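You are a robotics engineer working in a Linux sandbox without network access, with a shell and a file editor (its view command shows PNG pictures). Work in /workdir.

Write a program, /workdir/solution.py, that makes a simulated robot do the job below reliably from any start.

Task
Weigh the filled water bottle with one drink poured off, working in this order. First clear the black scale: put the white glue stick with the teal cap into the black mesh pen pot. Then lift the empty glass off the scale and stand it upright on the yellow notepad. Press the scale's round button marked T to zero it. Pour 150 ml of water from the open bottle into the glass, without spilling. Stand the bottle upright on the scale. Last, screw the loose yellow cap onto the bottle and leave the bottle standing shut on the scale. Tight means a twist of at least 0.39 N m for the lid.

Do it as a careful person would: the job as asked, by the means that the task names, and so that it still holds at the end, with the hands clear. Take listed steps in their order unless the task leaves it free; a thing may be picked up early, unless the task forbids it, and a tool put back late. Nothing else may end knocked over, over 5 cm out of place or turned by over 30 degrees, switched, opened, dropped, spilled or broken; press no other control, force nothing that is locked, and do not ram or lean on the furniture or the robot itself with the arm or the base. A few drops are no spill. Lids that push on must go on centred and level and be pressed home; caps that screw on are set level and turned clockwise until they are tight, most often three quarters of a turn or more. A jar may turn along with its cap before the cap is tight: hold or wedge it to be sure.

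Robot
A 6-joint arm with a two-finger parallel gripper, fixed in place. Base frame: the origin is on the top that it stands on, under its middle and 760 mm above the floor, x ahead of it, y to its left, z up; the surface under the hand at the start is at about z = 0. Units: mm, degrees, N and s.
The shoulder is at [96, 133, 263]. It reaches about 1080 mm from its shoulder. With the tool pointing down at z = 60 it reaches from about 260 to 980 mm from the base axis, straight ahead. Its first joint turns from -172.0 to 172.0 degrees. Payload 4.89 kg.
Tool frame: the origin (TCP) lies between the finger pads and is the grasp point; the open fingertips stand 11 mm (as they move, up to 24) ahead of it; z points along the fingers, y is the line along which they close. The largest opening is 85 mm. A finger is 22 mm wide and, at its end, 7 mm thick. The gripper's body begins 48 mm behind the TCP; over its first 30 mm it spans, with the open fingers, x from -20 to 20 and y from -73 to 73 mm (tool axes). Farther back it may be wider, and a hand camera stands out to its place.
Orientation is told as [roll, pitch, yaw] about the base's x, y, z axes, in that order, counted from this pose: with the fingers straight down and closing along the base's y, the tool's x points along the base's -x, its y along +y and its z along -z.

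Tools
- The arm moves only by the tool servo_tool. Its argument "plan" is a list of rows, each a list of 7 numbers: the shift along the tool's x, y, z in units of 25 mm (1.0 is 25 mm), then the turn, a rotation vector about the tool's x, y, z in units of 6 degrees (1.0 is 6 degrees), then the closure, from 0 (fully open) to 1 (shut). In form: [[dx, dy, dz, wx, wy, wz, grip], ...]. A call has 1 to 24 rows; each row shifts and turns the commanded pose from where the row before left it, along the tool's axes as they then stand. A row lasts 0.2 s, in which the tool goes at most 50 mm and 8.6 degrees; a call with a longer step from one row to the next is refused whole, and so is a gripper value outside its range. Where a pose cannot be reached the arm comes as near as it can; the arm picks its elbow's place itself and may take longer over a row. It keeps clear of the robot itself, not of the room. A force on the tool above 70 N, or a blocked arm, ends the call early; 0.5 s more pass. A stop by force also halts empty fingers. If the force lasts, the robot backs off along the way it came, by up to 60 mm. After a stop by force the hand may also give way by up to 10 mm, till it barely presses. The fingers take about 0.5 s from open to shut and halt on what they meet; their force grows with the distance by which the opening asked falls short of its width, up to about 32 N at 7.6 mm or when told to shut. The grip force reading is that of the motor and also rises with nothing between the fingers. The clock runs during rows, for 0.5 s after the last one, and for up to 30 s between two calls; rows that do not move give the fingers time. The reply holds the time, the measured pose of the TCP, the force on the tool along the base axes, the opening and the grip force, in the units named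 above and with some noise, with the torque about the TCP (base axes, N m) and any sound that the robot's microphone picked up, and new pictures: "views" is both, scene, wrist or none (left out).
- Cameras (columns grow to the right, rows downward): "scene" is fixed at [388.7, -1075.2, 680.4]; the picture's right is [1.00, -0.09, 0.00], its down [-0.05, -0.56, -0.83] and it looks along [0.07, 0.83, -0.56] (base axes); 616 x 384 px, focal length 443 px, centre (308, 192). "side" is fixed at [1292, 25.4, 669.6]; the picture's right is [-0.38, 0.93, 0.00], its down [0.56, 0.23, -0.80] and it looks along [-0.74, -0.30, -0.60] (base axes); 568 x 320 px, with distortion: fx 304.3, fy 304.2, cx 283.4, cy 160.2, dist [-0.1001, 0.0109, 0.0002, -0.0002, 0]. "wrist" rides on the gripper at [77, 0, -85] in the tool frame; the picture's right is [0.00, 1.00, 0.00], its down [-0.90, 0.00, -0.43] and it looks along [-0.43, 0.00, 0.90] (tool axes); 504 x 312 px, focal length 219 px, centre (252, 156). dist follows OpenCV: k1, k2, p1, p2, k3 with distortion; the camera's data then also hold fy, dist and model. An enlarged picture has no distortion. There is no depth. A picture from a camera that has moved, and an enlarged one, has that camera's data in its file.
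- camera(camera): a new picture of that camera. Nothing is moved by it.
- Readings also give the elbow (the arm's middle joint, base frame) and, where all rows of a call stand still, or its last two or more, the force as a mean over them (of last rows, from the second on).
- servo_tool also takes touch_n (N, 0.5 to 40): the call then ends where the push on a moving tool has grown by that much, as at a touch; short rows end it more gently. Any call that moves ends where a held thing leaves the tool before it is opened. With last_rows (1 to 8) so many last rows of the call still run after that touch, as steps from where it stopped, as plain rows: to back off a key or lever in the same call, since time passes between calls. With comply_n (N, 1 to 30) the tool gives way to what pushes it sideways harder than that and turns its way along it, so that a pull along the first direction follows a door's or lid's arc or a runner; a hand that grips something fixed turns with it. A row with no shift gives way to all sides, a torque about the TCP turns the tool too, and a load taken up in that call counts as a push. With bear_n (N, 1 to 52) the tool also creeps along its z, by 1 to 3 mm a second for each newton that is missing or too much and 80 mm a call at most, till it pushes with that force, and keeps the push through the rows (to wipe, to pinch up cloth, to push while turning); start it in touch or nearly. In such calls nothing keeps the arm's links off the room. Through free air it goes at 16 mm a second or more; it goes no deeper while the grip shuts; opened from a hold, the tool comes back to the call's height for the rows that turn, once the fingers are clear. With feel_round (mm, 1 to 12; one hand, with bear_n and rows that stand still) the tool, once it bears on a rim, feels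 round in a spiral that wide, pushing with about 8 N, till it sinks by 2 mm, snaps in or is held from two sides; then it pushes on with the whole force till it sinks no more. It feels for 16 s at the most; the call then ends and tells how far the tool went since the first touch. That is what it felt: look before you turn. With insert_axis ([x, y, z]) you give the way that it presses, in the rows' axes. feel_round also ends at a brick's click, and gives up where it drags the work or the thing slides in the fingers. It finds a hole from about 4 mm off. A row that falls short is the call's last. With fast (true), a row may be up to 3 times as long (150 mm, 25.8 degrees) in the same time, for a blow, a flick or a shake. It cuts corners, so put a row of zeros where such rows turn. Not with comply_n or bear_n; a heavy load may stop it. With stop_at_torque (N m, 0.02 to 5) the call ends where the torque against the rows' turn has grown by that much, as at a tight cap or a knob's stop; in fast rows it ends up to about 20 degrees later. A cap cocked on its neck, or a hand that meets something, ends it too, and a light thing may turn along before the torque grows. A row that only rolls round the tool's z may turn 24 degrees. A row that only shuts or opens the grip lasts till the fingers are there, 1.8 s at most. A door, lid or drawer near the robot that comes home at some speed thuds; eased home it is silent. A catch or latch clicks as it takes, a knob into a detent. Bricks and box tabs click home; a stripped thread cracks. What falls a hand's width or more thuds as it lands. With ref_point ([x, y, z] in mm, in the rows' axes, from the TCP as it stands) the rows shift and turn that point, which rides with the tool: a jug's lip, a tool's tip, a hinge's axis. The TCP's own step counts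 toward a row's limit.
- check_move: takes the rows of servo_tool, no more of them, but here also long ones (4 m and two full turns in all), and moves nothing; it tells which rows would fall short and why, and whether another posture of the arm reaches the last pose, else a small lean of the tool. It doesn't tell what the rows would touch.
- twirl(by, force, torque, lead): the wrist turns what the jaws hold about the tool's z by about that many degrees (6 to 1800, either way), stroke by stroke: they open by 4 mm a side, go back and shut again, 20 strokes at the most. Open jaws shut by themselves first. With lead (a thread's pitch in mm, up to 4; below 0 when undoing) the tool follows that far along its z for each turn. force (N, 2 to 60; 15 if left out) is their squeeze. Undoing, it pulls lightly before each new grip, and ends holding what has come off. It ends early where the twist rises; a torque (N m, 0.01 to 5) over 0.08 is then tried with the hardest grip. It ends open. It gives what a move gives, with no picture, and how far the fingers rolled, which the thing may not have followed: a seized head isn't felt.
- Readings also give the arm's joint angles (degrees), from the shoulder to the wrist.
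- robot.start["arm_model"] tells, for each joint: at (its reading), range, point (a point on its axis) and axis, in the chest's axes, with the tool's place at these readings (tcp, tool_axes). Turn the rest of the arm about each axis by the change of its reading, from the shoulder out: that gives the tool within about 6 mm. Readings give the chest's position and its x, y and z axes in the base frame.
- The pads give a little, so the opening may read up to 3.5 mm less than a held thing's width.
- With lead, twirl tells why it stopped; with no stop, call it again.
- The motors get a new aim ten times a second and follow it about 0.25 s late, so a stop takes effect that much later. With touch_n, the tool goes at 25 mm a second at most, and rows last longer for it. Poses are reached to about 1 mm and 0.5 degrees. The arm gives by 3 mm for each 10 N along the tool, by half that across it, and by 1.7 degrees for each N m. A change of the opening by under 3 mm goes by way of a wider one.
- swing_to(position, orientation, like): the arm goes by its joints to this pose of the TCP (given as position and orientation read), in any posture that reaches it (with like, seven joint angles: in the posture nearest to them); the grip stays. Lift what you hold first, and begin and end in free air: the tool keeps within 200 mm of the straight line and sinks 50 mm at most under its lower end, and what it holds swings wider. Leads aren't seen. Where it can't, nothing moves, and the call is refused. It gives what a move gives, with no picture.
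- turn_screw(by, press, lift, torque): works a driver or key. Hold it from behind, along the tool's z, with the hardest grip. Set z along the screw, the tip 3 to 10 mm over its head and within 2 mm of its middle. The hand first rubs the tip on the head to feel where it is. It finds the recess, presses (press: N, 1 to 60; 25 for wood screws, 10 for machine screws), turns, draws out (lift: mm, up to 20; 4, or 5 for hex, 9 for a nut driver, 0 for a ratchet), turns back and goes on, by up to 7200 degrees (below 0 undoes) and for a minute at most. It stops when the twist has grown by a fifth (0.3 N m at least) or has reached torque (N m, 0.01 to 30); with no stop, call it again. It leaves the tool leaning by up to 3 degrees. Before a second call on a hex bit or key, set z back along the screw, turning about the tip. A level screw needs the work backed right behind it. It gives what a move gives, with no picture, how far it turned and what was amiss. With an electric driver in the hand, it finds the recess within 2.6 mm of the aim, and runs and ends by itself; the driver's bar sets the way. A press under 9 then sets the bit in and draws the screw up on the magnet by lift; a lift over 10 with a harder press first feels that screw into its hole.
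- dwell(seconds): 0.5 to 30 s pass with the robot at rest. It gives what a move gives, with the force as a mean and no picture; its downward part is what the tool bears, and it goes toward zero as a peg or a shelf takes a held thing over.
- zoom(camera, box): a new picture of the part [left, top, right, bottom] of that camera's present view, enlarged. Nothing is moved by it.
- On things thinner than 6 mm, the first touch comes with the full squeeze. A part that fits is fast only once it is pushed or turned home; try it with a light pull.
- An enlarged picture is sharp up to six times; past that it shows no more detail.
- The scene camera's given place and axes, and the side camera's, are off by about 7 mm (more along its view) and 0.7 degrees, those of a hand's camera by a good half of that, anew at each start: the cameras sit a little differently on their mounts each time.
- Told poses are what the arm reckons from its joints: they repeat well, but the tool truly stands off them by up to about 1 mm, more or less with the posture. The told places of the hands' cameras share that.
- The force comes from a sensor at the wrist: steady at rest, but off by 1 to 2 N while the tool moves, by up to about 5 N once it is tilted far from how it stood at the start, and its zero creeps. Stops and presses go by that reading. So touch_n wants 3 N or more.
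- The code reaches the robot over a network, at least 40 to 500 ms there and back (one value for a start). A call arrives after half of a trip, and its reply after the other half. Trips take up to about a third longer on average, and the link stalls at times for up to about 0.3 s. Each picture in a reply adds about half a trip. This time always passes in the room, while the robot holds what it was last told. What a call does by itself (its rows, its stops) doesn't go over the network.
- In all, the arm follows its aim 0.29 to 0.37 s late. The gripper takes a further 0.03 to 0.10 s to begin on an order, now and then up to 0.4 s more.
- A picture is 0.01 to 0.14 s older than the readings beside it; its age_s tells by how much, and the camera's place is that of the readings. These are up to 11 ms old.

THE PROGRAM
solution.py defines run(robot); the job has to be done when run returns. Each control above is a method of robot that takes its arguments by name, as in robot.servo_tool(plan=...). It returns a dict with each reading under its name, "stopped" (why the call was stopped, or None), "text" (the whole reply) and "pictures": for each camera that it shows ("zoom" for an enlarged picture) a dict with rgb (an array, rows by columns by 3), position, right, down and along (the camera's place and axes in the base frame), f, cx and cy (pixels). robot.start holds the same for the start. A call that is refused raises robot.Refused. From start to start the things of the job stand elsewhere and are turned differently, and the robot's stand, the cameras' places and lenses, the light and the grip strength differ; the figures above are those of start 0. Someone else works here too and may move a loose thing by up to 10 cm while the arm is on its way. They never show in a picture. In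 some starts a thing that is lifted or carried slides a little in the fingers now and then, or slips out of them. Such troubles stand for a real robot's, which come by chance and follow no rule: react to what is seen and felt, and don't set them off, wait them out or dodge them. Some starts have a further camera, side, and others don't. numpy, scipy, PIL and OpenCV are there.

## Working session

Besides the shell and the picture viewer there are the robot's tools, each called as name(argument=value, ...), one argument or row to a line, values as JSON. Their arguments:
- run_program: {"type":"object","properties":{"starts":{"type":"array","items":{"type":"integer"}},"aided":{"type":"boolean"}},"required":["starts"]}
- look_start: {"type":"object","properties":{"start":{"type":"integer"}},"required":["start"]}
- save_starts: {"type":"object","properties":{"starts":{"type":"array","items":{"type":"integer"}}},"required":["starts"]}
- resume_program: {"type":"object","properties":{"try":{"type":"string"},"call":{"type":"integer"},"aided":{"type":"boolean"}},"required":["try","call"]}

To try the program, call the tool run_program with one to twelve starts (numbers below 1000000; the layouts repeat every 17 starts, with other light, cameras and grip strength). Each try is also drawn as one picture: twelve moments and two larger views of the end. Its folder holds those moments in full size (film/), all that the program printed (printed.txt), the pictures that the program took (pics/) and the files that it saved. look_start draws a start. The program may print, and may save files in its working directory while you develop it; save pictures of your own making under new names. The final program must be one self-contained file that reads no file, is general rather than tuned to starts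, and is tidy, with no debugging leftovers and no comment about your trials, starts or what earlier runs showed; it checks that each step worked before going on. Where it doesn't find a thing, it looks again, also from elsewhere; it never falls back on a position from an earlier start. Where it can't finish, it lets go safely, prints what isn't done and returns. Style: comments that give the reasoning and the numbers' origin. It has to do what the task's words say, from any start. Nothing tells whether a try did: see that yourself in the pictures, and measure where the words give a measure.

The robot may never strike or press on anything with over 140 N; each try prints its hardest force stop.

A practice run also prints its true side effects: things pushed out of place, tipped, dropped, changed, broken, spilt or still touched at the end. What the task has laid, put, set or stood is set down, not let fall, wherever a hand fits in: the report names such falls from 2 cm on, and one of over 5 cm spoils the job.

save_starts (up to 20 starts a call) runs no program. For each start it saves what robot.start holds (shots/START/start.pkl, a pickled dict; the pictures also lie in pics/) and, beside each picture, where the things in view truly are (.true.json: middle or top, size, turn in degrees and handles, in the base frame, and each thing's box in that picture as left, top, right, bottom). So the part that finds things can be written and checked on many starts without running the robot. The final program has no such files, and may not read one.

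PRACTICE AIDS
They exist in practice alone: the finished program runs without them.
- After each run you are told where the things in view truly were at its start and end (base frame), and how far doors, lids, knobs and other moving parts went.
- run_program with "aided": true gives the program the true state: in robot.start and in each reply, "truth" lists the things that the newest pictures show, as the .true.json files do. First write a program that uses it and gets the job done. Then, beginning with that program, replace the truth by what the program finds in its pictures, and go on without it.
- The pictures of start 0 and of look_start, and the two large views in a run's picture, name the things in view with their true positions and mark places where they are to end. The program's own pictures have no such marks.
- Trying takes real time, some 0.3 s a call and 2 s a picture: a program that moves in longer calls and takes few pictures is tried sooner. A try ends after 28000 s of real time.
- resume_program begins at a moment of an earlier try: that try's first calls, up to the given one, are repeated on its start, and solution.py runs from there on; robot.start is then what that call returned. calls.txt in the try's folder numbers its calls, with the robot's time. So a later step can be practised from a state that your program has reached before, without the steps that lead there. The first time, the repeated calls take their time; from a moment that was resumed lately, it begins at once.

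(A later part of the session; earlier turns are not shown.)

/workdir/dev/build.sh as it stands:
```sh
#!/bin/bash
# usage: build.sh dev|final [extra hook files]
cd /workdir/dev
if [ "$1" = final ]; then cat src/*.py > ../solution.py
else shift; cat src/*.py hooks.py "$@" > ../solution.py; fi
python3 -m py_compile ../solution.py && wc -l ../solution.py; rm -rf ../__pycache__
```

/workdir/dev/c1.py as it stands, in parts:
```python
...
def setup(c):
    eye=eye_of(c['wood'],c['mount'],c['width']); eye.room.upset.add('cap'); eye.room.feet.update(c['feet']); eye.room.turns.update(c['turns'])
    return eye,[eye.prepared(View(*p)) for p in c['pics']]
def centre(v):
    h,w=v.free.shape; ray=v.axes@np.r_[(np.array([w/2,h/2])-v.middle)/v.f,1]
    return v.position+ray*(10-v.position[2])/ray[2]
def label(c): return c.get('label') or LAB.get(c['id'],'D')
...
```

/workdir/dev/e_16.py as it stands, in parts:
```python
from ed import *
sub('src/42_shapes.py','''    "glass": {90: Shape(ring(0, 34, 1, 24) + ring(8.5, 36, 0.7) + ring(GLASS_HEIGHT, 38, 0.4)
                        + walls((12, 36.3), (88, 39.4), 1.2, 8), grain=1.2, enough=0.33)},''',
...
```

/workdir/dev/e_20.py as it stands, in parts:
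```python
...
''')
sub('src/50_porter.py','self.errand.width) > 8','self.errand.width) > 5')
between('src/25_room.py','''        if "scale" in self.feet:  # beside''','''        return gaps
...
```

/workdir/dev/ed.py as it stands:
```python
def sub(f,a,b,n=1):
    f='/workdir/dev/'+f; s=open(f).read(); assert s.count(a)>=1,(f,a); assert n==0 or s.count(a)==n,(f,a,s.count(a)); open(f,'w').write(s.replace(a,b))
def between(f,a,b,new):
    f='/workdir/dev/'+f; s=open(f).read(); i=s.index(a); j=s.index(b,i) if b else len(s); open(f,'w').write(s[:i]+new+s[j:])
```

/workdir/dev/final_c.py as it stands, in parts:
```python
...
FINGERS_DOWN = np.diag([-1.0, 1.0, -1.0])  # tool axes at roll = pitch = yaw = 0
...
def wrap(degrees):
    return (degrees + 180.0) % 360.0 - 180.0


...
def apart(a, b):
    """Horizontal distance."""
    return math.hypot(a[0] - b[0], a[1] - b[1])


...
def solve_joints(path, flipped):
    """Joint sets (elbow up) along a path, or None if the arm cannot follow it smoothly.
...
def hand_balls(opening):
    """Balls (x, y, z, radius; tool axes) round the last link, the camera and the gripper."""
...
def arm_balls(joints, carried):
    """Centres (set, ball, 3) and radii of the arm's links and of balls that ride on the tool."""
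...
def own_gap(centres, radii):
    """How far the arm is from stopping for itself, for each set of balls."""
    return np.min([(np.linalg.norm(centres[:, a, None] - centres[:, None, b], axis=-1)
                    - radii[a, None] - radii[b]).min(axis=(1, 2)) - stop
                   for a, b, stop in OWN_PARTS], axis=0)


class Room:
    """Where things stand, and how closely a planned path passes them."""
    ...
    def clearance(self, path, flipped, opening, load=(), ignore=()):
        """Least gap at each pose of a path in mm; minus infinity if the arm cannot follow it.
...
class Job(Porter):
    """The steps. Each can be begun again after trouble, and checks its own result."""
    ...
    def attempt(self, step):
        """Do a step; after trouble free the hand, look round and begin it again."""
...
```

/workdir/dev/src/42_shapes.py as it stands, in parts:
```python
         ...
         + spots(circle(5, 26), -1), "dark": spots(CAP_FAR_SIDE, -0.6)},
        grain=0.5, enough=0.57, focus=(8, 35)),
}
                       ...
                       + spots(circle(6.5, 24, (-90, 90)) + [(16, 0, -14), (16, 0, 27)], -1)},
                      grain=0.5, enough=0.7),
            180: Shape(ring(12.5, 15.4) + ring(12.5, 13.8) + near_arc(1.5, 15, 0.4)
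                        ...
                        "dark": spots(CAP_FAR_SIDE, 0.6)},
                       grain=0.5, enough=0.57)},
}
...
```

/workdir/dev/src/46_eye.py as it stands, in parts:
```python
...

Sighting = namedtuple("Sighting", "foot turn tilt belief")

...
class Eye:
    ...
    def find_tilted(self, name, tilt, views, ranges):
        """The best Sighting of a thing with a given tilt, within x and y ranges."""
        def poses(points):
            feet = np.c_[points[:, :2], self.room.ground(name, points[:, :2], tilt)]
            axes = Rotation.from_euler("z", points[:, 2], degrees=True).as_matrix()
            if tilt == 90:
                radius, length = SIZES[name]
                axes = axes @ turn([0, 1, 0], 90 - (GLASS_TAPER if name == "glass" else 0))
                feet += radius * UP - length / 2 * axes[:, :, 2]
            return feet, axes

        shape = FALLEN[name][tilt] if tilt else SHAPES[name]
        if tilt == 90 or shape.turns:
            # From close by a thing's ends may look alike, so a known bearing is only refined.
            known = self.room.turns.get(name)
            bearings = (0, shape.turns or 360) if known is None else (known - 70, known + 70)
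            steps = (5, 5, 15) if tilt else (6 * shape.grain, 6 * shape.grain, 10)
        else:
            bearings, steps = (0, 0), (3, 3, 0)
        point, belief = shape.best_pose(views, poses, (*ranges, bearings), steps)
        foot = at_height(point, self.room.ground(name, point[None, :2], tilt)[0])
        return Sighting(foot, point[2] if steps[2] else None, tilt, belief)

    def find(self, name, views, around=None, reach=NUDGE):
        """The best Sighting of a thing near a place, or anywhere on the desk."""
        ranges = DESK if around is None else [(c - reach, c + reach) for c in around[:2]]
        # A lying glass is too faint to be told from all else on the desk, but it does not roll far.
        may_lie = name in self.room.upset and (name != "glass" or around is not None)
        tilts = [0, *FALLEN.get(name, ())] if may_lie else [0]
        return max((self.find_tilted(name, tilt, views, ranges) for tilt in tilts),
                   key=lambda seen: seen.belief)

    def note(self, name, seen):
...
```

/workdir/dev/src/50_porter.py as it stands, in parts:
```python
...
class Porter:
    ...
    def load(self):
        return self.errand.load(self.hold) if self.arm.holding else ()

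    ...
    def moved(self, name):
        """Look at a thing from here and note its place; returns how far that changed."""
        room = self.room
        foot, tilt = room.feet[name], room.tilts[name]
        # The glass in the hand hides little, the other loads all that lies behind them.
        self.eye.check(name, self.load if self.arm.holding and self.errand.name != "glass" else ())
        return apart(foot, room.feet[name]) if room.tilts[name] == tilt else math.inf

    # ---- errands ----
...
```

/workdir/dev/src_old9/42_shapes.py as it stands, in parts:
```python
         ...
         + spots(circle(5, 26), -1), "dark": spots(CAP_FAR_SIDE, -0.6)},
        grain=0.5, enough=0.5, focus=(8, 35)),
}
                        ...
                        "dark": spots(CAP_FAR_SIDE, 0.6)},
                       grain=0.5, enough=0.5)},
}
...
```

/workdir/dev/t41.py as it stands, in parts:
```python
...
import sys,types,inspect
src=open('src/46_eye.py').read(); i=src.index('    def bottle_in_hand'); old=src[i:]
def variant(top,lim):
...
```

```bash
cd /workdir/dev; ./build.sh final; python3 summ.py ../runs/044* | cut -c1-220 | grep -v "# weak" | head -90
```

```text
1999 ../solution.py
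== ../runs/044_start0
    # saw scale [649.0, -371.4, 0.0] belief 1.29 err [-1.0, -6.4, 0.0] after 35 41.4 s
    # saw pad [879.2, -224.6, 0.0] belief 1.63 err [-1.0, -7.1, 0.0] after 35 41.4 s
    # saw pot [916.6, -445.0, 0.0] belief 1.46 err [0.6, -6.0, 0.0] after 35 41.4 s
   162 306.6 sv  1 p 449.6,-378,232 o 11.4,-12.1,63 F -0.25,0.75,-0.31 M -0.13,-0.02,-0.01 w 44.8 0.1 | heard: thud
   # TROUBLE Dropped what was held has left the fingers
   208 376.6 sv  1 p 515.4,-354.4,278.6 o -7.6,-4.2,76.2 F 0.22,-0.43,-0.05 M 0.05,0.04,-0.03 w 45.2 0.0 | heard: thud
   # TROUBLE Dropped what was held has left the fingers
   288 507.0 sv  8 p 647.4,-346.7,260.1 o 1.5,0.5,35.4 F -0.1,-0.1,0.8 M -0.03,-0.07,-0.03 w 14.8 0.3 | stopped in row 8: the held thing left the tool; the commanded pose is now the measured one
    slid water bottle [-11.6   0.2   4. ] -> [-15.3   0.6   4.2] tilt 63
   touch 0.09 1.6 4.8 0.5 0.33 | hand 94.5/70.0 95.0/69.5 92.5/67.0 92.5/67.0 92.5/67.0 92.5/67.0 | belief sca 1.29 pad 1.49 pot 1.46 bot 1.48 gla 1.64 sti 1.77 cap 1.58
   twist 0.24 0.36 0.42 0.41 | dw -4.38 -4.12 -4 -3.93 -3.86 -3.96 -3.67 -0.38 -0.04 | 295 521.3 
== ../runs/044_start16
   164 328.7 sv  1 p 293.8,-363.4,184.3 o -17.7,8.5,36.7 F -0.94,1.07,0.23 M -0.1,-0.11,0.01 w 44.9 0.1 | heard: thud
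   # TROUBLE Dropped what was held has left the fingers
   247 480.6 sv  1 p 493.6,-359.6,263 o 9.3,-2.8,85.5 F 0.52,0.12,0.03 M -0.05,0.04,0.03 w 46.0 0.0 | heard: thud
   249 483.4 sv  1 p 493.6,-359.6,263 o 9.3,-2.8,85.5 F 0.47,0.31,-0.15 M -0.05,0.03,0.02 w 29.2 0.1 | heard: thud, thud
   # TROUBLE Dropped what was held has left the fingers
   # TROUBLE Lost not to be found: cap
   # TROUBLE Lost not to be found: cap
   # TROUBLE Lost not to be found: cap
   # TROUBLE Lost not to be found: cap
   # TROUBLE Lost not to be found: cap
   # TROUBLE Lost not to be found: cap
    # saw cap [211.3, 12.5, 0.0] belief 1.0 tilt 90 turn 39.65 err [-126.7, 330.5, 2.0] after 510 1080.
    # saw cap [210.8, 3.6, 0.0] belief 1.12 tilt 90 turn 113.65 err [-127.1, 321.6, 2.0] after 513 1114.
   516 1118.3 sv  17 p 241.6,63.9,99.9 o -0.1,44.8,69.9 F -0.8,2.5,-0.2 M -0.22,-0.06,0.17 w 46.0 0.0 | the wrist leant on something, up to 61 N stopped in row 8: the arm was blocked; the commanded pose is now the measur
   # TROUBLE Trouble the arm was stopped: stopped in row 8: the arm was blocked; the commanded pose is now the measured one
   # TROUBLE Lost not to be found: cap
   touch -0.3 0.7 0.4 -1.5 -1.95 | hand 94.5/70.5 95.5/69.5 95.5/69.5 95.5/69.5 95.5/69.5 95.0/70.0 | belief sca 1.27 pad 1.39 pot 1.66 bot 1.35 gla 1.59 sti 1.83 cap 1.00
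   twist | dw -5.47 -5.2 -4.76 -5.05 -4.69 -4.72 0.12 0.06 | 558 1219.0
== ../runs/044_start247
   49 98.1 sv  13 p 907.6,-333.5,239.1 o 0.7,45.2,-169.4 F -0.5,0.3,-1.2 M -0.01,-0.18,-0.06 w 21.2 0.0 | heard: thud
   # TROUBLE Dropped what was held has left the fingers
   50 99.3 sv  1 p 907.6,-333.5,239 o 0.7,45.3,-169.4 F -0.39,0.45,-1.28 M -0.02,-0.19,-0.06 w 52.4 0.0 | heard: thud
    moved glue stick [919.0, -426.0, 13.0] -> [1176.0, -1474.0, -747.0] tilt 90 yaw -171.0 | after 50 99.3 sv  1 p 907.6,-333.5,239 o 0.7,45.3,-169.4
    moved glue stick [1176.0, -1474.0, -747.0] -> [1390.0, -1665.0, -747.0] tilt 90 yaw -172.0 | after 51 102.3 sv  11 p 844.8,-345,301.6 o 0.6,45.3,-169
   # TROUBLE Lost not to be found: stick
   # TROUBLE Lost not to be found: stick
   # TROUBLE Lost not to be found: stick
   # TROUBLE Lost not to be found: stick
   # TROUBLE Lost not to be found: stick
   # TROUBLE Lost not to be found: stick
   # TROUBLE Lost not to be found: stick
   # TROUBLE Lost not to be found: stick
   # TROUBLE Lost not to be found: stick
   touch | hand | belief sca 1.34 pad 1.92 pot 1.70 bot 1.33 gla 2.00 sti 1.86 cap 1.95
   twist | dw | 405 835.7 
== ../runs/044_start4
   145 336.2 sv  1 p 449.9,-326.9,232.1 o -7,1.7,73.6 F 0.06,0.46,0.24 M -0.05,-0.03,0 w 44.8 0.0 | heard: thud
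   # TROUBLE Dropped what was held has left the fingers
   233 532.8 sv  1 p 500.8,-317.2,255.5 o -14.9,-0.5,82.2 F -0.05,-0.19,-0.06 M 0.01,-0.01,0 w 45.6 0.0 | heard: thud
   # TROUBLE Dropped what was held has left the fingers
   282 634.0 sv  8 p 385.8,-307.6,67.5 o 0.2,44.7,-90.3 F -1.2,0.1,1 M -0.11,-0.13,-0.14 w 28.5 0.0 | stopped in row 8: the held thing left the tool; the commanded pose is now the measured one
   # TROUBLE Dropped what was held has left the fingers
   331 743.1 sv touch_n=3.5 11 p 385.1,-278.3,38 o 0.3,-45.1,-90.1 F 1.8,0.1,-0.5 M -0.05,0.16,-0.16 w 28.5 0.0 | stopped in row 11: the held thing left the tool; the commanded pose is now the measured one
   # TROUBLE Dropped what was held has left the fingers
   450 1013.3 sv  8 p 647.4,-294.9,259.6 o 1.4,0.2,39.7 F 0.3,-0.2,1.3 M -0.02,-0.04,0.02 w 15.6 0.2 | stopped in row 8: the held thing left the tool; the commanded pose is now the measured one
   touch -0.8 0.4 0.8 -0.9 0.75 0.0 -0.15 -0.5 0.13 | hand 98.0/66.0 95.0/69.5 94.0/70.5 93.5/70.5 | belief sca 1.36 pad 1.68 pot 1.66 bot 1.38 gla 1.41 sti 1.78 cap 1.22
   twist 0.3 0.39 0.52 0.52 | dw -0.95 -0.71 -0.65 -0.43 0.16 0.12 | 457 1030.0
```

```bash
cd /workdir/runs; grep -n "plan stick" -A32 044_start247/log.txt | cut -c1-260 | head -50; echo; grep -n "blocked" -B7 -A6 044_start16/log.txt | cut -c1-330
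```

```text
50:# plan stick (45, 4, 11.5, 7.5, True, False, 0) [40, 10] None
51-37 77.8 sv  1 p 719.8,-246.3,425 o 0,0.3,-90 F -0.4,-0.11,-0.54 M 0.03,-0.05,0.01 w 52.0 0.1
52-38 81.7 sv  15 p 589.5,-398.7,186.4 o 0.2,45.3,-139.8 F 0.6,-0.4,-0.9 M 0.12,0,0.08 w 52.0 0.0
53-39 picture camera stow_stick.take.grasp.arrive.check
54-40 picture zoom stow_stick.take.grasp.arrive.check.enlarged
55-# saw stick [646.7, -349.1, 18.0] belief 1.96 err [0.7, 0.9, 0.0]
56-41 84.4 sv  6 p 618.1,-373.1,147.4 o -0.2,44.9,-140.1 F 0.5,-0.1,-0.9 M 0.08,-0.01,0.05 w 52.0 0.0
57-42 picture camera stow_stick.take.grasp.check
58-43 picture zoom stow_stick.take.grasp.check.enlarged
59-# saw stick [646.4, -349.7, 18.0] belief 1.92 err [0.4, 0.3, 0.0]
60-44 86.6 sv  4 p 620.1,-371.2,145.4 o -0.2,44.9,-140.1 F 0.9,-0.2,-0.4 M 0.06,0.07,0.08 w 52.0 0.2
61-45 89.6 sv touch_n=5 11 p 640.9,-354.6,119 o -0.3,44.9,-140.2 F 0.8,0.1,-0.7 M 0.04,0.03,0.05 w 52.0 0.0
62-46 90.8 sv  1 p 640.7,-354.7,119.2 o 0.1,45.2,-139.9 F 0.68,0.08,-0.2 M 0.04,0.05,0.06 w 24.8 43.5
63-47 92.5 sv  1 p 640.6,-354.7,119.2 o 0.1,45.2,-139.9 F 0.72,0.08,-0.32 M 0.03,0.01,0.02 w 24.8 11.5
64-48 94.7 sv  7 p 640.7,-355.1,153.7 o -0.2,44.8,-140.2 F 0.9,0,-1.5 M 0.08,0.03,0.04 w 24.8 11.8
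65-49 98.1 sv  13 p 907.6,-333.5,239.1 o 0.7,45.2,-169.4 F -0.5,0.3,-1.2 M -0.01,-0.18,-0.06 w 21.2 0.0 | heard: thud
66-#   moved empty pen pot [1051.0, -310.0, 49.0] -> [1057.0, -308.0, 49.0] tilt 0 yaw 161.0
67-# TROUBLE Dropped what was held has left the fingers
68-50 99.3 sv  1 p 907.6,-333.5,239 o 0.7,45.3,-169.4 F -0.39,0.45,-1.28 M -0.02,-0.19,-0.06 w 52.4 0.0 | heard: thud
69-#   moved glue stick [919.0, -426.0, 13.0] -> [1176.0, -1474.0, -747.0] tilt 90 yaw -171.0
70-51 102.3 sv  11 p 844.8,-345,301.6 o 0.6,45.3,-169.4 F 0.2,0.5,-1.9 M -0.01,-0.17,-0.07 w 52.4 0.1
71-#   moved glue stick [1176.0, -1474.0, -747.0] -> [1390.0, -1665.0, -747.0] tilt 90 yaw -172.0
72-52 picture camera 
73-53 104.2 sv  1 p 844.9,-344.9,301.7 o 0.6,45.3,-169.4 F 0.18,0.41,-1.69 M -0.01,-0.15,-0.06 w 85.2 0.0
74-54 109.2 sv  21 p 818.9,-360.1,347.5 o 17.2,-14.5,-42.6 F -0.1,-0.2,-1.7 M 0.05,-0.11,0.01 w 85.2 0.1
75-55 114.2 sv  21 p 739.9,-343.8,425 o -0.4,-0.2,90 F 0.3,-0.1,-0.9 M 0.01,0.04,0.01 w 85.2 0.0
76-56 picture camera look_round.views_along
77-57 116.2 sv  5 p 664.9,-343.4,424.7 o 0.1,0.2,90 F -0.1,0.2,-0.4 M -0.02,0,0.01 w 85.2 0.1
78-58 picture camera look_round.views_along
79-59 118.3 sv  5 p 590.2,-343.6,424.9 o 0.1,0.2,90 F 0.1,0.6,-0.7 M -0.08,0.01,0.01 w 85.2 0.2
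80-60 picture camera look_round.views_along
81-61 120.3 sv  5 p 514.7,-343.1,425.1 o 0,-0.4,90 F 0.3,-0.2,-0.4 M 0.03,0.05,0.02 w 85.2 0.1
82-62 picture camera look_round.views_along

661-# saw cap [211.3, 12.5, 0.0] belief 1.0 tilt 90 turn 39.65 err [-126.7, 330.5, 2.0]
662-# plan cap (45, 0, 20.4, 0.0, True, False, 0) [0, (-110, 1)] (array([ 282.40548571, -343.29942857,    0.        ]), 70, 0)
663-512 1109.5 sv  1 p 719.9,-246.9,424.5 o -0.1,0.2,-90.2 F -0.11,0.62,0.05 M -0.06,0,0.02 w 46.0 0.0
664-513 1114.4 sv  21 p 279.9,67,94.7 o -0.2,45.2,39.6 F 0.8,2,0 M -0.17,0.07,0.12 w 46.0 0.0
665-514 picture camera close_bottle.screw_cap.take.grasp.arrive.check
666-515 picture zoom close_bottle.screw_cap.take.grasp.arrive.check.enlarged
667-# saw cap [210.8, 3.6, 0.0] belief 1.12 tilt 90 turn 113.65 err [-127.1, 321.6, 2.0]
668:516 1118.3 sv  17 p 241.6,63.9,99.9 o -0.1,44.8,69.9 F -0.8,2.5,-0.2 M -0.22,-0.06,0.17 w 46.0 0.0 | the wrist leant on something, up to 61 N stopped in row 8: the arm was blocked; the commanded pose is now the measured one
669:# TROUBLE Trouble the arm was stopped: stopped in row 8: the arm was blocked; the commanded pose is now the measured one
670-517 1119.2 sv  1 p 241.6,64.1,99.9 o -0.2,44.9,69.9 F -0.94,2.22,0.02 M -0.18,-0.08,0.18 w 46.0 0.0
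671-518 picture camera 
672-519 1120.6 sv  1 p 241.6,64,99.9 o -0.2,44.9,69.9 F -0.9,2.21,-0.05 M -0.14,-0.1,0.18 w 85.2 0.0
673-520 1125.7 sv  22 p 739.8,-345,423.8 o 0.3,-0.2,89.9 F -0.2,0.9,0.1 M -0.11,-0.03,0.03 w 85.2 0.1
674-521 picture camera look_round.views_along
675-522 1127.7 sv  5 p 664.8,-342.7,425.1 o -0.4,-0.1,89.8 F -0.3,0.8,0.3 M -0.09,-0.04,0.01 w 85.2 0.2
```

```bash
cd /workdir/runs; awk '/^27[0-9] /,/^28[4] /' 044_start4/log.txt | cut -c1-230 | tail -32; echo ......; awk '/^31[0-9] /,/^333 /' 044_start4/log.txt | cut -c1-230 | tail -42
```

```text
270 607.7 sv  20 p 440.8,-344.5,277.8 o 23.4,5.7,-20.8 F -0.9,0,0.2 M -0.03,-0.12,-0.06 w 46.4 0.1
271 612.8 sv  20 p 427.9,-385.6,96.3 o -0.2,45,-110 F -1.4,-0.4,1.9 M -0.15,-0.08,-0.13 w 46.4 0.0
272 picture camera close_bottle.screw_cap.take.grasp.arrive.check
273 picture zoom close_bottle.screw_cap.take.grasp.arrive.check.enlarged
# saw cap [455.4, -310.0, 0.0] belief 1.54 tilt 180 turn None err [0.4, -0.0, 0.0]
274 617.2 sv  7 p 443.6,-342.2,50.4 o -0.2,45,-110 F -1.3,-0.5,1.4 M -0.09,-0.09,-0.12 w 46.4 0.0
275 picture camera close_bottle.screw_cap.take.grasp.check
276 picture zoom close_bottle.screw_cap.take.grasp.check.enlarged
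# saw cap [455.6, -309.8, 0.0] belief 1.32 tilt 180 turn None err [0.6, 0.2, 0.0]
277 621.1 sv  4 p 444.2,-341.3,47.7 o 0.3,45.4,-110.2 F -1.3,-0.3,1.7 M -0.14,-0.1,-0.12 w 46.4 0.0
278 624.1 sv touch_n=5 10 p 452.3,-319,25.6 o 0.3,44.7,-109.6 F -1.2,-0.9,1.7 M -0.06,-0.07,-0.1 w 46.4 0.1
279 626.3 sv  1 p 452.3,-319,25.7 o 0.3,44.7,-109.7 F -1.58,-0.86,1.89 M -0.08,-0.11,-0.14 w 31.5 34.8
280 628.3 sv  1 p 452.3,-319.1,25.7 o 0.3,44.7,-109.7 F -1.47,-0.79,1.66 M -0.06,-0.09,-0.1 w 31.5 8.0
281 631.1 sv  9 p 439.4,-355.5,64.1 o -0.3,45.1,-110 F -1.3,-0.5,1.5 M -0.09,-0.09,-0.13 w 31.5 8.2
282 634.0 sv  8 p 385.8,-307.6,67.5 o 0.2,44.7,-90.3 F -1.2,0.1,1 M -0.11,-0.13,-0.14 w 28.5 0.0 | stopped in row 8: the held thing left the tool; the commanded pose is now the measured one
# TROUBLE Dropped what was held has left the fingers
283 635.5 sv  1 p 385.8,-307.7,67.5 o 0.2,44.7,-90.4 F -1.39,-0.28,1.22 M -0.16,-0.17,-0.18 w 45.6 0.0
284 638.9 sv  11 p 384.8,-371.4,131.3 o 0.2,44.7,-90.4 F -1.2,-0.2,0.7 M -0.06,-0.12,-0.16 w 45.6 0.0
......
310 picture camera look_round.views_along
# saw scale [649.3, -314.9, 0.0] belief 1.46 err [-0.7, 0.1, 0.0]
# saw pad [875.5, -96.4, 0.0] belief 1.71 err [-0.0, -1.0, 0.0]
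# saw pot [1069.4, -378.3, 0.0] belief 1.68 err [0.4, -0.3, 0.0]
# saw bottle [650.0, -296.5, 18.0] belief 1.4 err [-0.0, -0.5, 0.0]
# saw glass [875.3, -95.4, 8.0] belief 1.49 err [-0.7, 0.6, 0.0]
# saw cap [421.0, -327.9, 0.0] belief 1.5 err [-1.0, 1.1, 0.0]
# plan cap (0, 0, 0, 0, False, False, 0) [60, 120] None
311 692.5 sv  1 p 719.3,-247.1,425.2 o 0.2,-0.3,-90.1 F -0.35,-0.05,0 M -0.02,-0.06,0.02 w 52.4 0.1
312 696.6 sv  15 p 548.5,-330,354.6 o -0.2,0,-1.6 F 0,0.1,0.3 M -0.02,-0.01,0 w 52.4 0.0
313 700.6 sv  15 p 420.5,-327.3,135.3 o 0.1,-0.3,59.8 F -0.5,0.3,0.1 M -0.04,-0.09,-0.02 w 52.4 0.1
314 picture camera close_bottle.screw_cap.take.grasp.arrive.check
315 picture zoom close_bottle.screw_cap.take.grasp.arrive.check.enlarged
# saw cap [421.1, -328.4, 0.0] belief 1.52 tilt 180 turn None err [-0.9, 0.6, 0.0]
# plan cap (45, 0, 20.4, 0.0, True, False, 0) [70, (90, 2)] (array([ 385.18251429, -297.57777143,    0.        ]), 270, 90)
316 704.3 sv  1 p 420.5,-327.3,135.3 o 0,-0.3,59.8 F -0.19,0.17,0.07 M 0.01,-0.07,-0.01 w 46.4 0.0
317 709.2 sv  19 p 408.9,-362.5,280 o 22.8,7.4,-25.8 F -1,0.1,0.2 M -0.02,-0.14,-0.08 w 46.4 0.1
318 714.1 sv  19 p 393.8,-404.1,96.2 o 0.1,45.4,-110 F -1.7,-0.7,1.7 M -0.12,-0.1,-0.16 w 46.4 0.1
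319 picture camera close_bottle.screw_cap.take.grasp.arrive.check
320 picture zoom close_bottle.screw_cap.take.grasp.arrive.check.enlarged
# saw cap [421.9, -328.1, 0.0] belief 1.6 tilt 180 turn None err [-0.1, 0.9, 0.0]
321 718.4 sv  7 p 410.2,-360.5,49.6 o 0.1,44.7,-109.9 F -1.9,-0.5,1.9 M -0.14,-0.14,-0.18 w 46.4 0.0
322 picture camera close_bottle.screw_cap.take.grasp.check
323 picture zoom close_bottle.screw_cap.take.grasp.check.enlarged
# saw cap [422.1, -328.1, 0.0] belief 1.33 tilt 180 turn None err [0.1, 0.9, 0.0]
324 722.3 sv  4 p 411.1,-359,48.5 o -0.4,45.1,-110.3 F -0.9,-0.7,1.3 M -0.06,-0.03,-0.07 w 46.4 0.1
325 725.5 sv touch_n=5 10 p 418.7,-337.5,25.1 o 0.1,44.8,-110 F -1.8,-0.8,1.4 M -0.06,-0.15,-0.14 w 46.4 0.0
326 727.0 sv  1 p 418.6,-337.5,25 o 0,44.8,-110 F -1.59,-0.67,1.68 M -0.12,-0.09,-0.12 w 31.2 35.4
327 729.0 sv  1 p 418.7,-337.6,25 o 0,44.8,-110 F -1.47,-0.64,1.68 M -0.13,-0.07,-0.09 w 31.2 8.6
328 731.9 sv  9 p 405.4,-373.4,65 o 0.5,45.2,-109.6 F -1.4,-0.6,1.1 M -0.05,-0.11,-0.13 w 31.2 8.6
329 734.6 sv  8 p 384.9,-308,67.7 o -0.2,45,-90.4 F -1.6,-0.6,1 M -0.06,-0.19,-0.18 w 31.2 8.5
330 740.1 sv  22 p 385,-278.2,65.4 o -0.3,-45,-89.6 F 1.9,0.7,-0.4 M -0.1,0.21,-0.16 w 31.2 8.5
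331 743.1 sv touch_n=3.5 11 p 385.1,-278.3,38 o 0.3,-45.1,-90.1 F 1.8,0.1,-0.5 M -0.05,0.16,-0.16 w 28.5 0.0 | stopped in row 11: the held thing left the tool; the commanded pose is now the measured one
# TROUBLE Dropped what was held has left the fingers
332 744.6 sv  1 p 385,-278.3,38.2 o 0.3,-45.1,-90.1 F 1.63,0.3,-0.63 M -0.08,0.15,-0.16 w 46.4 0.0
333 747.9 sv  11 p 384.1,-215.2,101.6 o 0.3,-45.1,-90.1 F 1.7,0.2,-1.2 M -0.12,0.15,-0.16 w 46.4 0.1
```

```bash
cd /workdir/dev; python3 - <<'EOF'
exec(open('offl.py').read())
import numpy as np
np.set_printoptions(suppress=True,linewidth=160)
pose=(np.array([241.6,63.9,99.9]),Rotation.from_euler('xyz',[-0.1,44.8,69.9],degrees=True).as_matrix()@FINGERS_DOWN)
j=solve_joints(pose,False); print(j)
c,r=arm_balls(j,hand_balls(46))
for k in range(32): print(k,c[0,k].round(),r[k], round(c[0,k,1]+r[k]))
print(own_gap(c,r), Room().clearance(pose,False,46))
EOF
```

```text
[[ 18.979777     7.89298203 148.57949707 124.50391494 123.23574114 -41.18862083]]
0 [ 15. 130. 263.] 72.0 202
1 [ 29. 135. 368.] 64.0 199
2 [ 43. 140. 473.] 64.0 204
3 [ 57. 145. 579.] 64.0 209
4 [115.  19. 684.] 72.0 91
5 [ 92.  85. 684.] 72.0 157
6 [ 70. 151. 684.] 72.0 223
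7 [134.  25. 639.] 54.0 79
8 [152.  32. 594.] 54.0 86
9 [171.  38. 549.] 54.0 92
10 [189.  44. 504.] 54.0 98
11 [208.  51. 459.] 54.0 105
12 [226.  57. 414.] 54.0 111
13 [245.  64. 369.] 54.0 118
14 [269.  72. 310.] 58.0 130
15 [270.  51. 325.] 52.0 103
16 [253.  98. 325.] 52.0 150
17 [237. 146. 325.] 52.0 198
18 [204. 191. 335.] 50.0 241
19 [236. 202. 314.] 50.0 252
20 [268. 213. 293.] 50.0 263
21 [306. 241. 290.] 43.0 284
22 [298. 220. 267.] 43.0 263
23 [291. 199. 245.] 43.0 242
24 [283. 178. 222.] 43.0 221
25 [244.  72. 226.] 21.0 93
26 [254.  99. 215.] 13.0 112
27 [275. 157. 199.] 43.0 200
28 [268. 135. 177.] 43.0 178
29 [258. 110. 150.] 25.0 135
30 [276. 158. 141.] 20.0 178
31 [281. 173. 157.] 20.0 193
[31.46214146] [-34.40088299]
```

```bash
cd /workdir/dev; python3 - <<'EOF'
from ed import *
sub('src/42_shapes.py','grain=0.5, enough=0.57, focus=(8, 35)),','grain=0.5, enough=0.5, focus=(8, 35)),')
sub('src/42_shapes.py','grain=0.5, enough=0.7),','grain=0.5, enough=0.75),')
sub('src/42_shapes.py','grain=0.5, enough=0.57)},','grain=0.5, enough=0.5)},')
sub('src/46_eye.py','"foot turn tilt belief")','"foot turn tilt belief fit")')
sub('src/46_eye.py','return Sighting(foot, point[2] if steps[2] else None, tilt, belief)','return Sighting(foot, point[2] if steps[2] else None, tilt, belief, belief * shape.enough)')
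sub('src/46_eye.py','''        return max((self.find_tilted(name, tilt, views, ranges) for tilt in tilts),
                   key=lambda seen: seen.belief)
''','''        # Of several tilts that are believed, the better fit wins, whatever each had to reach.
        return max((self.find_tilted(name, tilt, views, ranges) for tilt in tilts),
                   key=lambda seen: (min(seen.belief, 1), seen.fit))
''')
sub('src/50_porter.py','''        foot, tilt = room.feet[name], room.tilts[name]
''','''        foot, top, tilt = room.feet[name], room.turns[name], room.tilts[name]
''')
sub('src/50_porter.py','''        return apart(foot, room.feet[name]) if room.tilts[name] == tilt else math.inf
''','''        # A lying thing that points another way would swing the wrist off its tested path.
        if room.tilts[name] != tilt or (tilt == 90 and abs(wrap(room.turns[name] - top)) > 15):
            return math.inf
        return apart(foot, room.feet[name])
''')
EOF
cat > c3.py <<'EOF'
from c1 import *
want=dict(U=0,D=180,Ec=90,Eo=90,Xc=90,Xo=90,S=None); worst={}
for c in checks:
    l=label(c)
    if 'label' in c and hash(c['id'])%4: continue
    eye,views=setup(c); p=centre(views[1]); eye.room.turns['cap']=None
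    guess=eye.find('cap',views[:1],p,20); seen=eye.find('cap',views,guess.foot,6)
    w=worst.setdefault(l,[9,9,0,0]); w[0]=min(w[0],seen.belief); w[1]=min(w[1],guess.belief); w[2]+=seen.tilt==want[l]; w[3]+=1
print({k:np.round(v,2).tolist() for k,v in worst.items()})
EOF
cat > c4.py <<'EOF'
from c1 import *
for f in sorted(glob.glob('/workdir/runs/0[34]*/shots.pkl')):
    S=pickle.load(open(f,'rb'))
    if not any(s['tilts'].get('glass')==90 for s in S) and not ('040_start223' in f or '040_start225' in f): continue
    S=load(os.path.dirname(f)); out=[]
    for i,s in enumerate(S):
        if s['zoom'] and s['errand']=='glass' and 'grasp' in s['tag'] and i+1<len(S):
            c=dict(s,pics=[(t['pic'],t['pose']) for t in S[i-1:i+1]]); eye,views=setup(c); after=S[i+1]
            b=[eye.find_tilted('glass',t,views,[(x-6,x+6) for x in after['feet']['glass'][:2]]) for t in (0,90)]
            out.append('%s:%.2f/%.2f'%(after['tilts']['glass'],b[0].fit,b[1].fit))
    print(f.split('/')[3],*out,flush=True)
EOF
(python3 c3.py > a.out &) ; time python3 c4.py; cat a.out; grep -h "saw .* tilt 90" ../runs/03[1-8]*/log.txt ../runs/044*/log.txt | awk '{for(i=1;i<=NF;i++) if($i=="turn") printf "%s:%s ", $3, $(i+1)} END {print ""}' | cut -c1-2500
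```

```text
031_start0 0:0.77/0.29 0:0.00/0.00 90:0.15/0.22 90:0.29/0.54 90:0.15/0.12 0:0.37/0.15 90:0.23/0.44 0:0.36/0.15 90:0.14/0.09 90:0.17/0.20 90:0.30/0.53 0:0.39/0.18 90:0.12/0.09 90:0.17/0.15 90:0.31/0.54 90:0.23/0.09 90:0.06/0.06
031_start11 0:0.73/0.29 0:0.00/0.00 90:0.09/0.56 90:0.05/0.55 90:0.07/0.57 90:0.07/0.57 90:0.06/0.61 90:0.09/0.59 0:0.67/0.24 0:0.68/0.25
032_start0 0:0.77/0.30 0:0.00/0.00 90:0.15/0.53 90:0.14/0.51 0:0.73/0.22 0:0.76/0.22
032_start1 0:0.56/0.22 0:0.14/0.21 90:0.12/0.07
032_start15 0:0.56/0.36 0:0.00/0.00
032_start3 0:0.70/0.26 0:0.00/0.00 90:0.22/0.52 90:0.20/0.55
032_start5 0:0.60/0.25 0:0.06/0.18 90:0.22/0.54 90:0.20/0.55 0:0.66/0.27 0:0.65/0.25
032_start8 0:0.60/0.34 0:0.00/0.00 90:0.18/0.44 90:0.19/0.42 0:0.61/0.23 0:0.45/0.28
040_start223 0:0.56/0.35 0:0.56/0.31 0:0.57/0.23 0:0.60/0.35
040_start225 0:0.67/0.32 0:0.06/0.10 0:0.63/0.36 0:0.63/0.23
glass:221.19 glass:269.97 glass:221.98 glass:269.67 glass:221.36 glass:221.31 glass:221.53 glass:221.36 glass:269.11 glass:221.4 glass:221.53 glass:221.19 glass:269.26 glass:222.19 glass:270.0 glass:221.69 glass:124.39 glass:126.65 glass:126.55 glass:123.15 glass:125.41 glass:125.44 glass:123.64 glass:125.52 glass:125.7 glass:281.89 glass:282.06 glass:281.7 glass:208.29 glass:269.69 glass:181.22 glass:181.25 glass:179.97 glass:181.11 glass:181.67 glass:179.49 glass:180.89 glass:178.88 glass:181.91 glass:350.36 glass:349.25 glass:349.21 glass:213.96 glass:212.68 glass:212.97 glass:189.21 glass:188.96 glass:189.57 stick:256.03 stick:255.89 stick:255.7 stick:255.81 stick:255.07 stick:254.55 stick:255.81 stick:254.53 stick:253.81 stick:-109.97 stick:-109.8 stick:255.54 stick:255.35 stick:255.16 stick:-109.22 stick:-109.2 stick:0.54 stick:-0.57 stick:-0.88 stick:-59.93 stick:-59.37 stick:89.68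 stick:89.37 stick:90.47 stick:28.94 stick:29.12 stick:360.9 stick:360.22 stick:360.3 stick:-60.04 stick:-60.08 stick:89.68 stick:89.85 stick:90.03 stick:-109.82 stick:-109.65 cap:240.61 cap:241.6 cap:39.65 cap:113.65 cap:268.31 cap:269.28 cap:270.99 cap:270.2 
real	0m17.637s
user	0m16.611s
sys	0m0.631s
```

```bash
cd /workdir/dev; sleep 25; cat a.out; ./build.sh final; python3 lint.py; awk 'length>100' ../solution.py; cp ../solution.py final_d.py; diff final_c.py final_d.py; grep -n "camera" ../runs/043_start247/calls.txt | sed -n '48,75p' | tr '\n' ' '
```

```text
{'U': [1.9, 1.64, 25.0, 25.0], 'D': [1.56, 1.35, 40.0, 40.0], 'Ec': [1.24, 1.14, 15.0, 15.0], 'Xo': [1.32, 1.14, 1.0, 1.0], 'Eo': [1.32, 1.17, 20.0, 20.0], 'Xc': [1.22, 1.09, 8.0, 8.0], 'S': [0.99, 0.95, 0.0, 2.0]}
2003 ../solution.py
unused run
unused local cap_load hold
1216c1216
<                       grain=0.5, enough=0.8),
---
>                       grain=0.5, enough=0.75),
1315c1315
< Sighting = namedtuple("Sighting", "foot turn tilt belief")
---
> Sighting = namedtuple("Sighting", "foot turn tilt belief fit")
1441c1441
<         return Sighting(foot, point[2] if steps[2] else None, tilt, belief)
---
>         return Sighting(foot, point[2] if steps[2] else None, tilt, belief, belief * shape.enough)
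1448a1449
>         # Of several tilts that are believed, the better fit wins, whatever each had to reach.
1450c1451
<                    key=lambda seen: seen.belief)
---
>                    key=lambda seen: (min(seen.belief, 1), seen.fit))
1648c1649
<         foot, tilt = room.feet[name], room.tilts[name]
---
>         foot, top, tilt = room.feet[name], room.turns[name], room.tilts[name]
1651c1652,1655
<         return apart(foot, room.feet[name]) if room.tilts[name] == tilt else math.inf
---
>         # A lying thing that points another way would swing the wrist off its tested path.
>         if room.tilts[name] != tilt or (tilt == 90 and abs(wrap(room.turns[name] - top)) > 15):
>             return math.inf
>         return apart(foot, room.feet[name])
171:171 328.4 s camera 175:175 343.4 s camera 179:179 350.3 s camera 182:182 353.6 s camera 198:198 390.6 s camera 202:202 397.3 s camera 207:207 409.8 s camera 210:210 412.9 s camera 224:224 448.2 s camera 226:226 450.4 s camera 228:228 452.4 s camera 230:230 454.5 s camera 232:232 456.5 s camera 234:234 458.5 s camera 236:236 460.6 s camera 239:239 468.4 s camera 241:241 470.6 s camera 243:243 472.9 s camera 245:245 475.1 s camera 249:249 490.4 s camera 254:254 502.5 s camera 257:257 505.8 s camera 273:273 543.5 s camera 278:278 556.0 s camera 283:283 568.6 s camera 288:288 581.1 s camera 294:294 591.1 s camera 296:296 593.2 s camera 
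```

```bash
cd /workdir/dev; cat > x12.py <<'EOF'
def _run(robot):
    job = Job(robot); job.wanted.remove('stick'); job.room.upset.add('cap'); print(job.attempt(job.close_bottle))
EOF
./build.sh dev x12.py
```

```text
2102 ../solution.py
```

resume_program(
  try="043_start247",
  call=224,
  aided=true,
)

```text
start 247: the program ran to its end; ended at 724 s after 137 calls; force stops 0; side effects: none; picture: runs/045_start247/film.png
truly, at the start (base frame, mm): glue stick middle [646.0, -350.0, 67.0], turned 53.0 degrees; empty pen pot middle [1051.0, -310.0, 49.0], turned 160.0 degrees; tumbler middle [562.0, -259.0, 64.0], turned -137.0 degrees; small notepad middle [825.0, -85.0, 4.0], turned 3.0 degrees; kitchen scale tare button middle [655.0, -401.0, 19.0], slid to -0.0 (shut 0.0, open 2.0); water bottle middle [437.0, -253.0, 107.0], turned -139.0 degrees; kitchen scale pan top [600.0, -297.0, 18.0], turned 0.0 degrees; lid middle [230.0, -290.0, 7.0], turned 0.0 degrees; well done stamp middle [410.0, -140.0, 35.0], turned 14.0 degrees; kitchen scale middle [600.0, -315.0, 9.0], turned 0.0 degrees; lid of the green ink pad middle [300.0, -115.0, 10.0], turned -3.0 degrees
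truly, at the end (base frame, mm): glue stick middle [1044.0, -311.0, 53.0], turned 23.0 degrees; empty pen pot middle [1051.0, -310.0, 49.0], turned 160.0 degrees; tumbler middle [825.0, -96.0, 54.0], turned -147.0 degrees; small notepad middle [825.0, -85.0, 4.0], turned 3.0 degrees; kitchen scale tare button middle [655.0, -401.0, 19.0], slid to -0.0 (shut 0.0, open 2.0); water bottle middle [601.0, -299.0, 125.0], turned 172.0 degrees; kitchen scale pan top [600.0, -297.0, 18.0], turned 0.0 degrees; lid middle [601.0, -299.0, 228.0], turned 178.0 degrees; kitchen scale middle [600.0, -315.0, 9.0], turned 0.0 degrees; well done stamp middle [410.0, -140.0, 35.0], turned 14.0 degrees
truly, parts that move: kitchen scale tare button slides from 0 (shut) to 2 (open) mm: -0 at the start, -0 to 1.5 on the way, -0 at the end; spray bottle trigger turns from 0 (shut) to 20 (open) degrees: -0 at the start, -0 to -0 on the way, -0 at the end
True
```

```bash
cd /workdir/dev; ./build.sh final; cmp ../solution.py final_d.py && echo same; python3 summ.py ../runs/045* | cut -c1-200; grep "saw cap\|plan cap" ../runs/045_start247/log.txt | cut -c1-110; pgrep -af python | head
```

```text
2003 ../solution.py
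same
== ../runs/045_start247
   # weak glass 11 [600.5, -386.0, 18.0] 0.45
    moved lid [463.0, -309.0, 16.0] -> [458.0, -308.0, 16.0] tilt 90 yaw 170.0 | after 59 572.3 sv  1 p 466,-290.2,25.4 o 0.2,-45.4,-100 
   128 710.1 sv  8 p 598.3,-297.3,259.5 o 1.2,0.5,37.3 F -0.1,0.4,-0.4 M -0.07,0.01,0 w 15.1 0.0 | stopped in row 8: the held thing left the tool; the commanded pose is now the measured one
   touch -0.4 -0.25 0.4 -0.17 | hand | belief sca 1.34 pad 1.58 pot 1.58 bot 1.54 gla 1.60 cap 1.18
   twist 0.25 0.38 0.46 0.46 | dw | 135 723.7 
# saw cap [408.2, -306.7, 0.0] belief 1.84 err [0.2, 0.3, 0.0]
# plan cap (0, 0, 0, 0, False, False, 0) [60, 110] None
# saw cap [408.1, -307.5, 0.0] belief 1.8 tilt 180 turn None err [0.1, -0.5, 0.0]
# plan cap (45, 0, 20.4, 0.0, True, False, 0) [80, (80, 2)] (array([ 462.99891429, -308.9824    ,    0.       
# saw cap [408.2, -306.7, 0.0] belief 1.8 tilt 180 turn None err [0.2, 0.3, 0.0]
# saw cap [408.4, -306.5, 0.0] belief 1.57 tilt 180 turn None err [0.4, 0.5, 0.0]
# plan cap (45, 0, 20.4, 0.0, True, False, 0) [0, (80, 2)] (array([ 462.99891429, -308.9824    ,    0.        
# saw cap [456.2, -307.4, 0.0] belief 1.29 tilt 90 turn 258.4 err [0.2, 0.6, 2.0]
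# saw cap [456.4, -307.5, 0.0] belief 1.18 tilt 90 turn 259.12 err [0.4, 0.5, 2.0]
# plan cap (0, 0, 0, 0, False, False, 0) [70, 110] None
# saw cap [462.9, -308.2, 0.0] belief 2.12 err [-0.1, -0.2, 0.0]
# saw cap [462.6, -308.4, 0.0] belief 2.14 err [-0.4, -0.4, 0.0]
# saw cap [599.6, -299.2, 222.3] belief 1.83 err [-0.4, -0.2, 0.3]
# saw cap [599.2, -298.5, 222.3] belief 1.79 err [-1.8, 0.5, 0.3]
```

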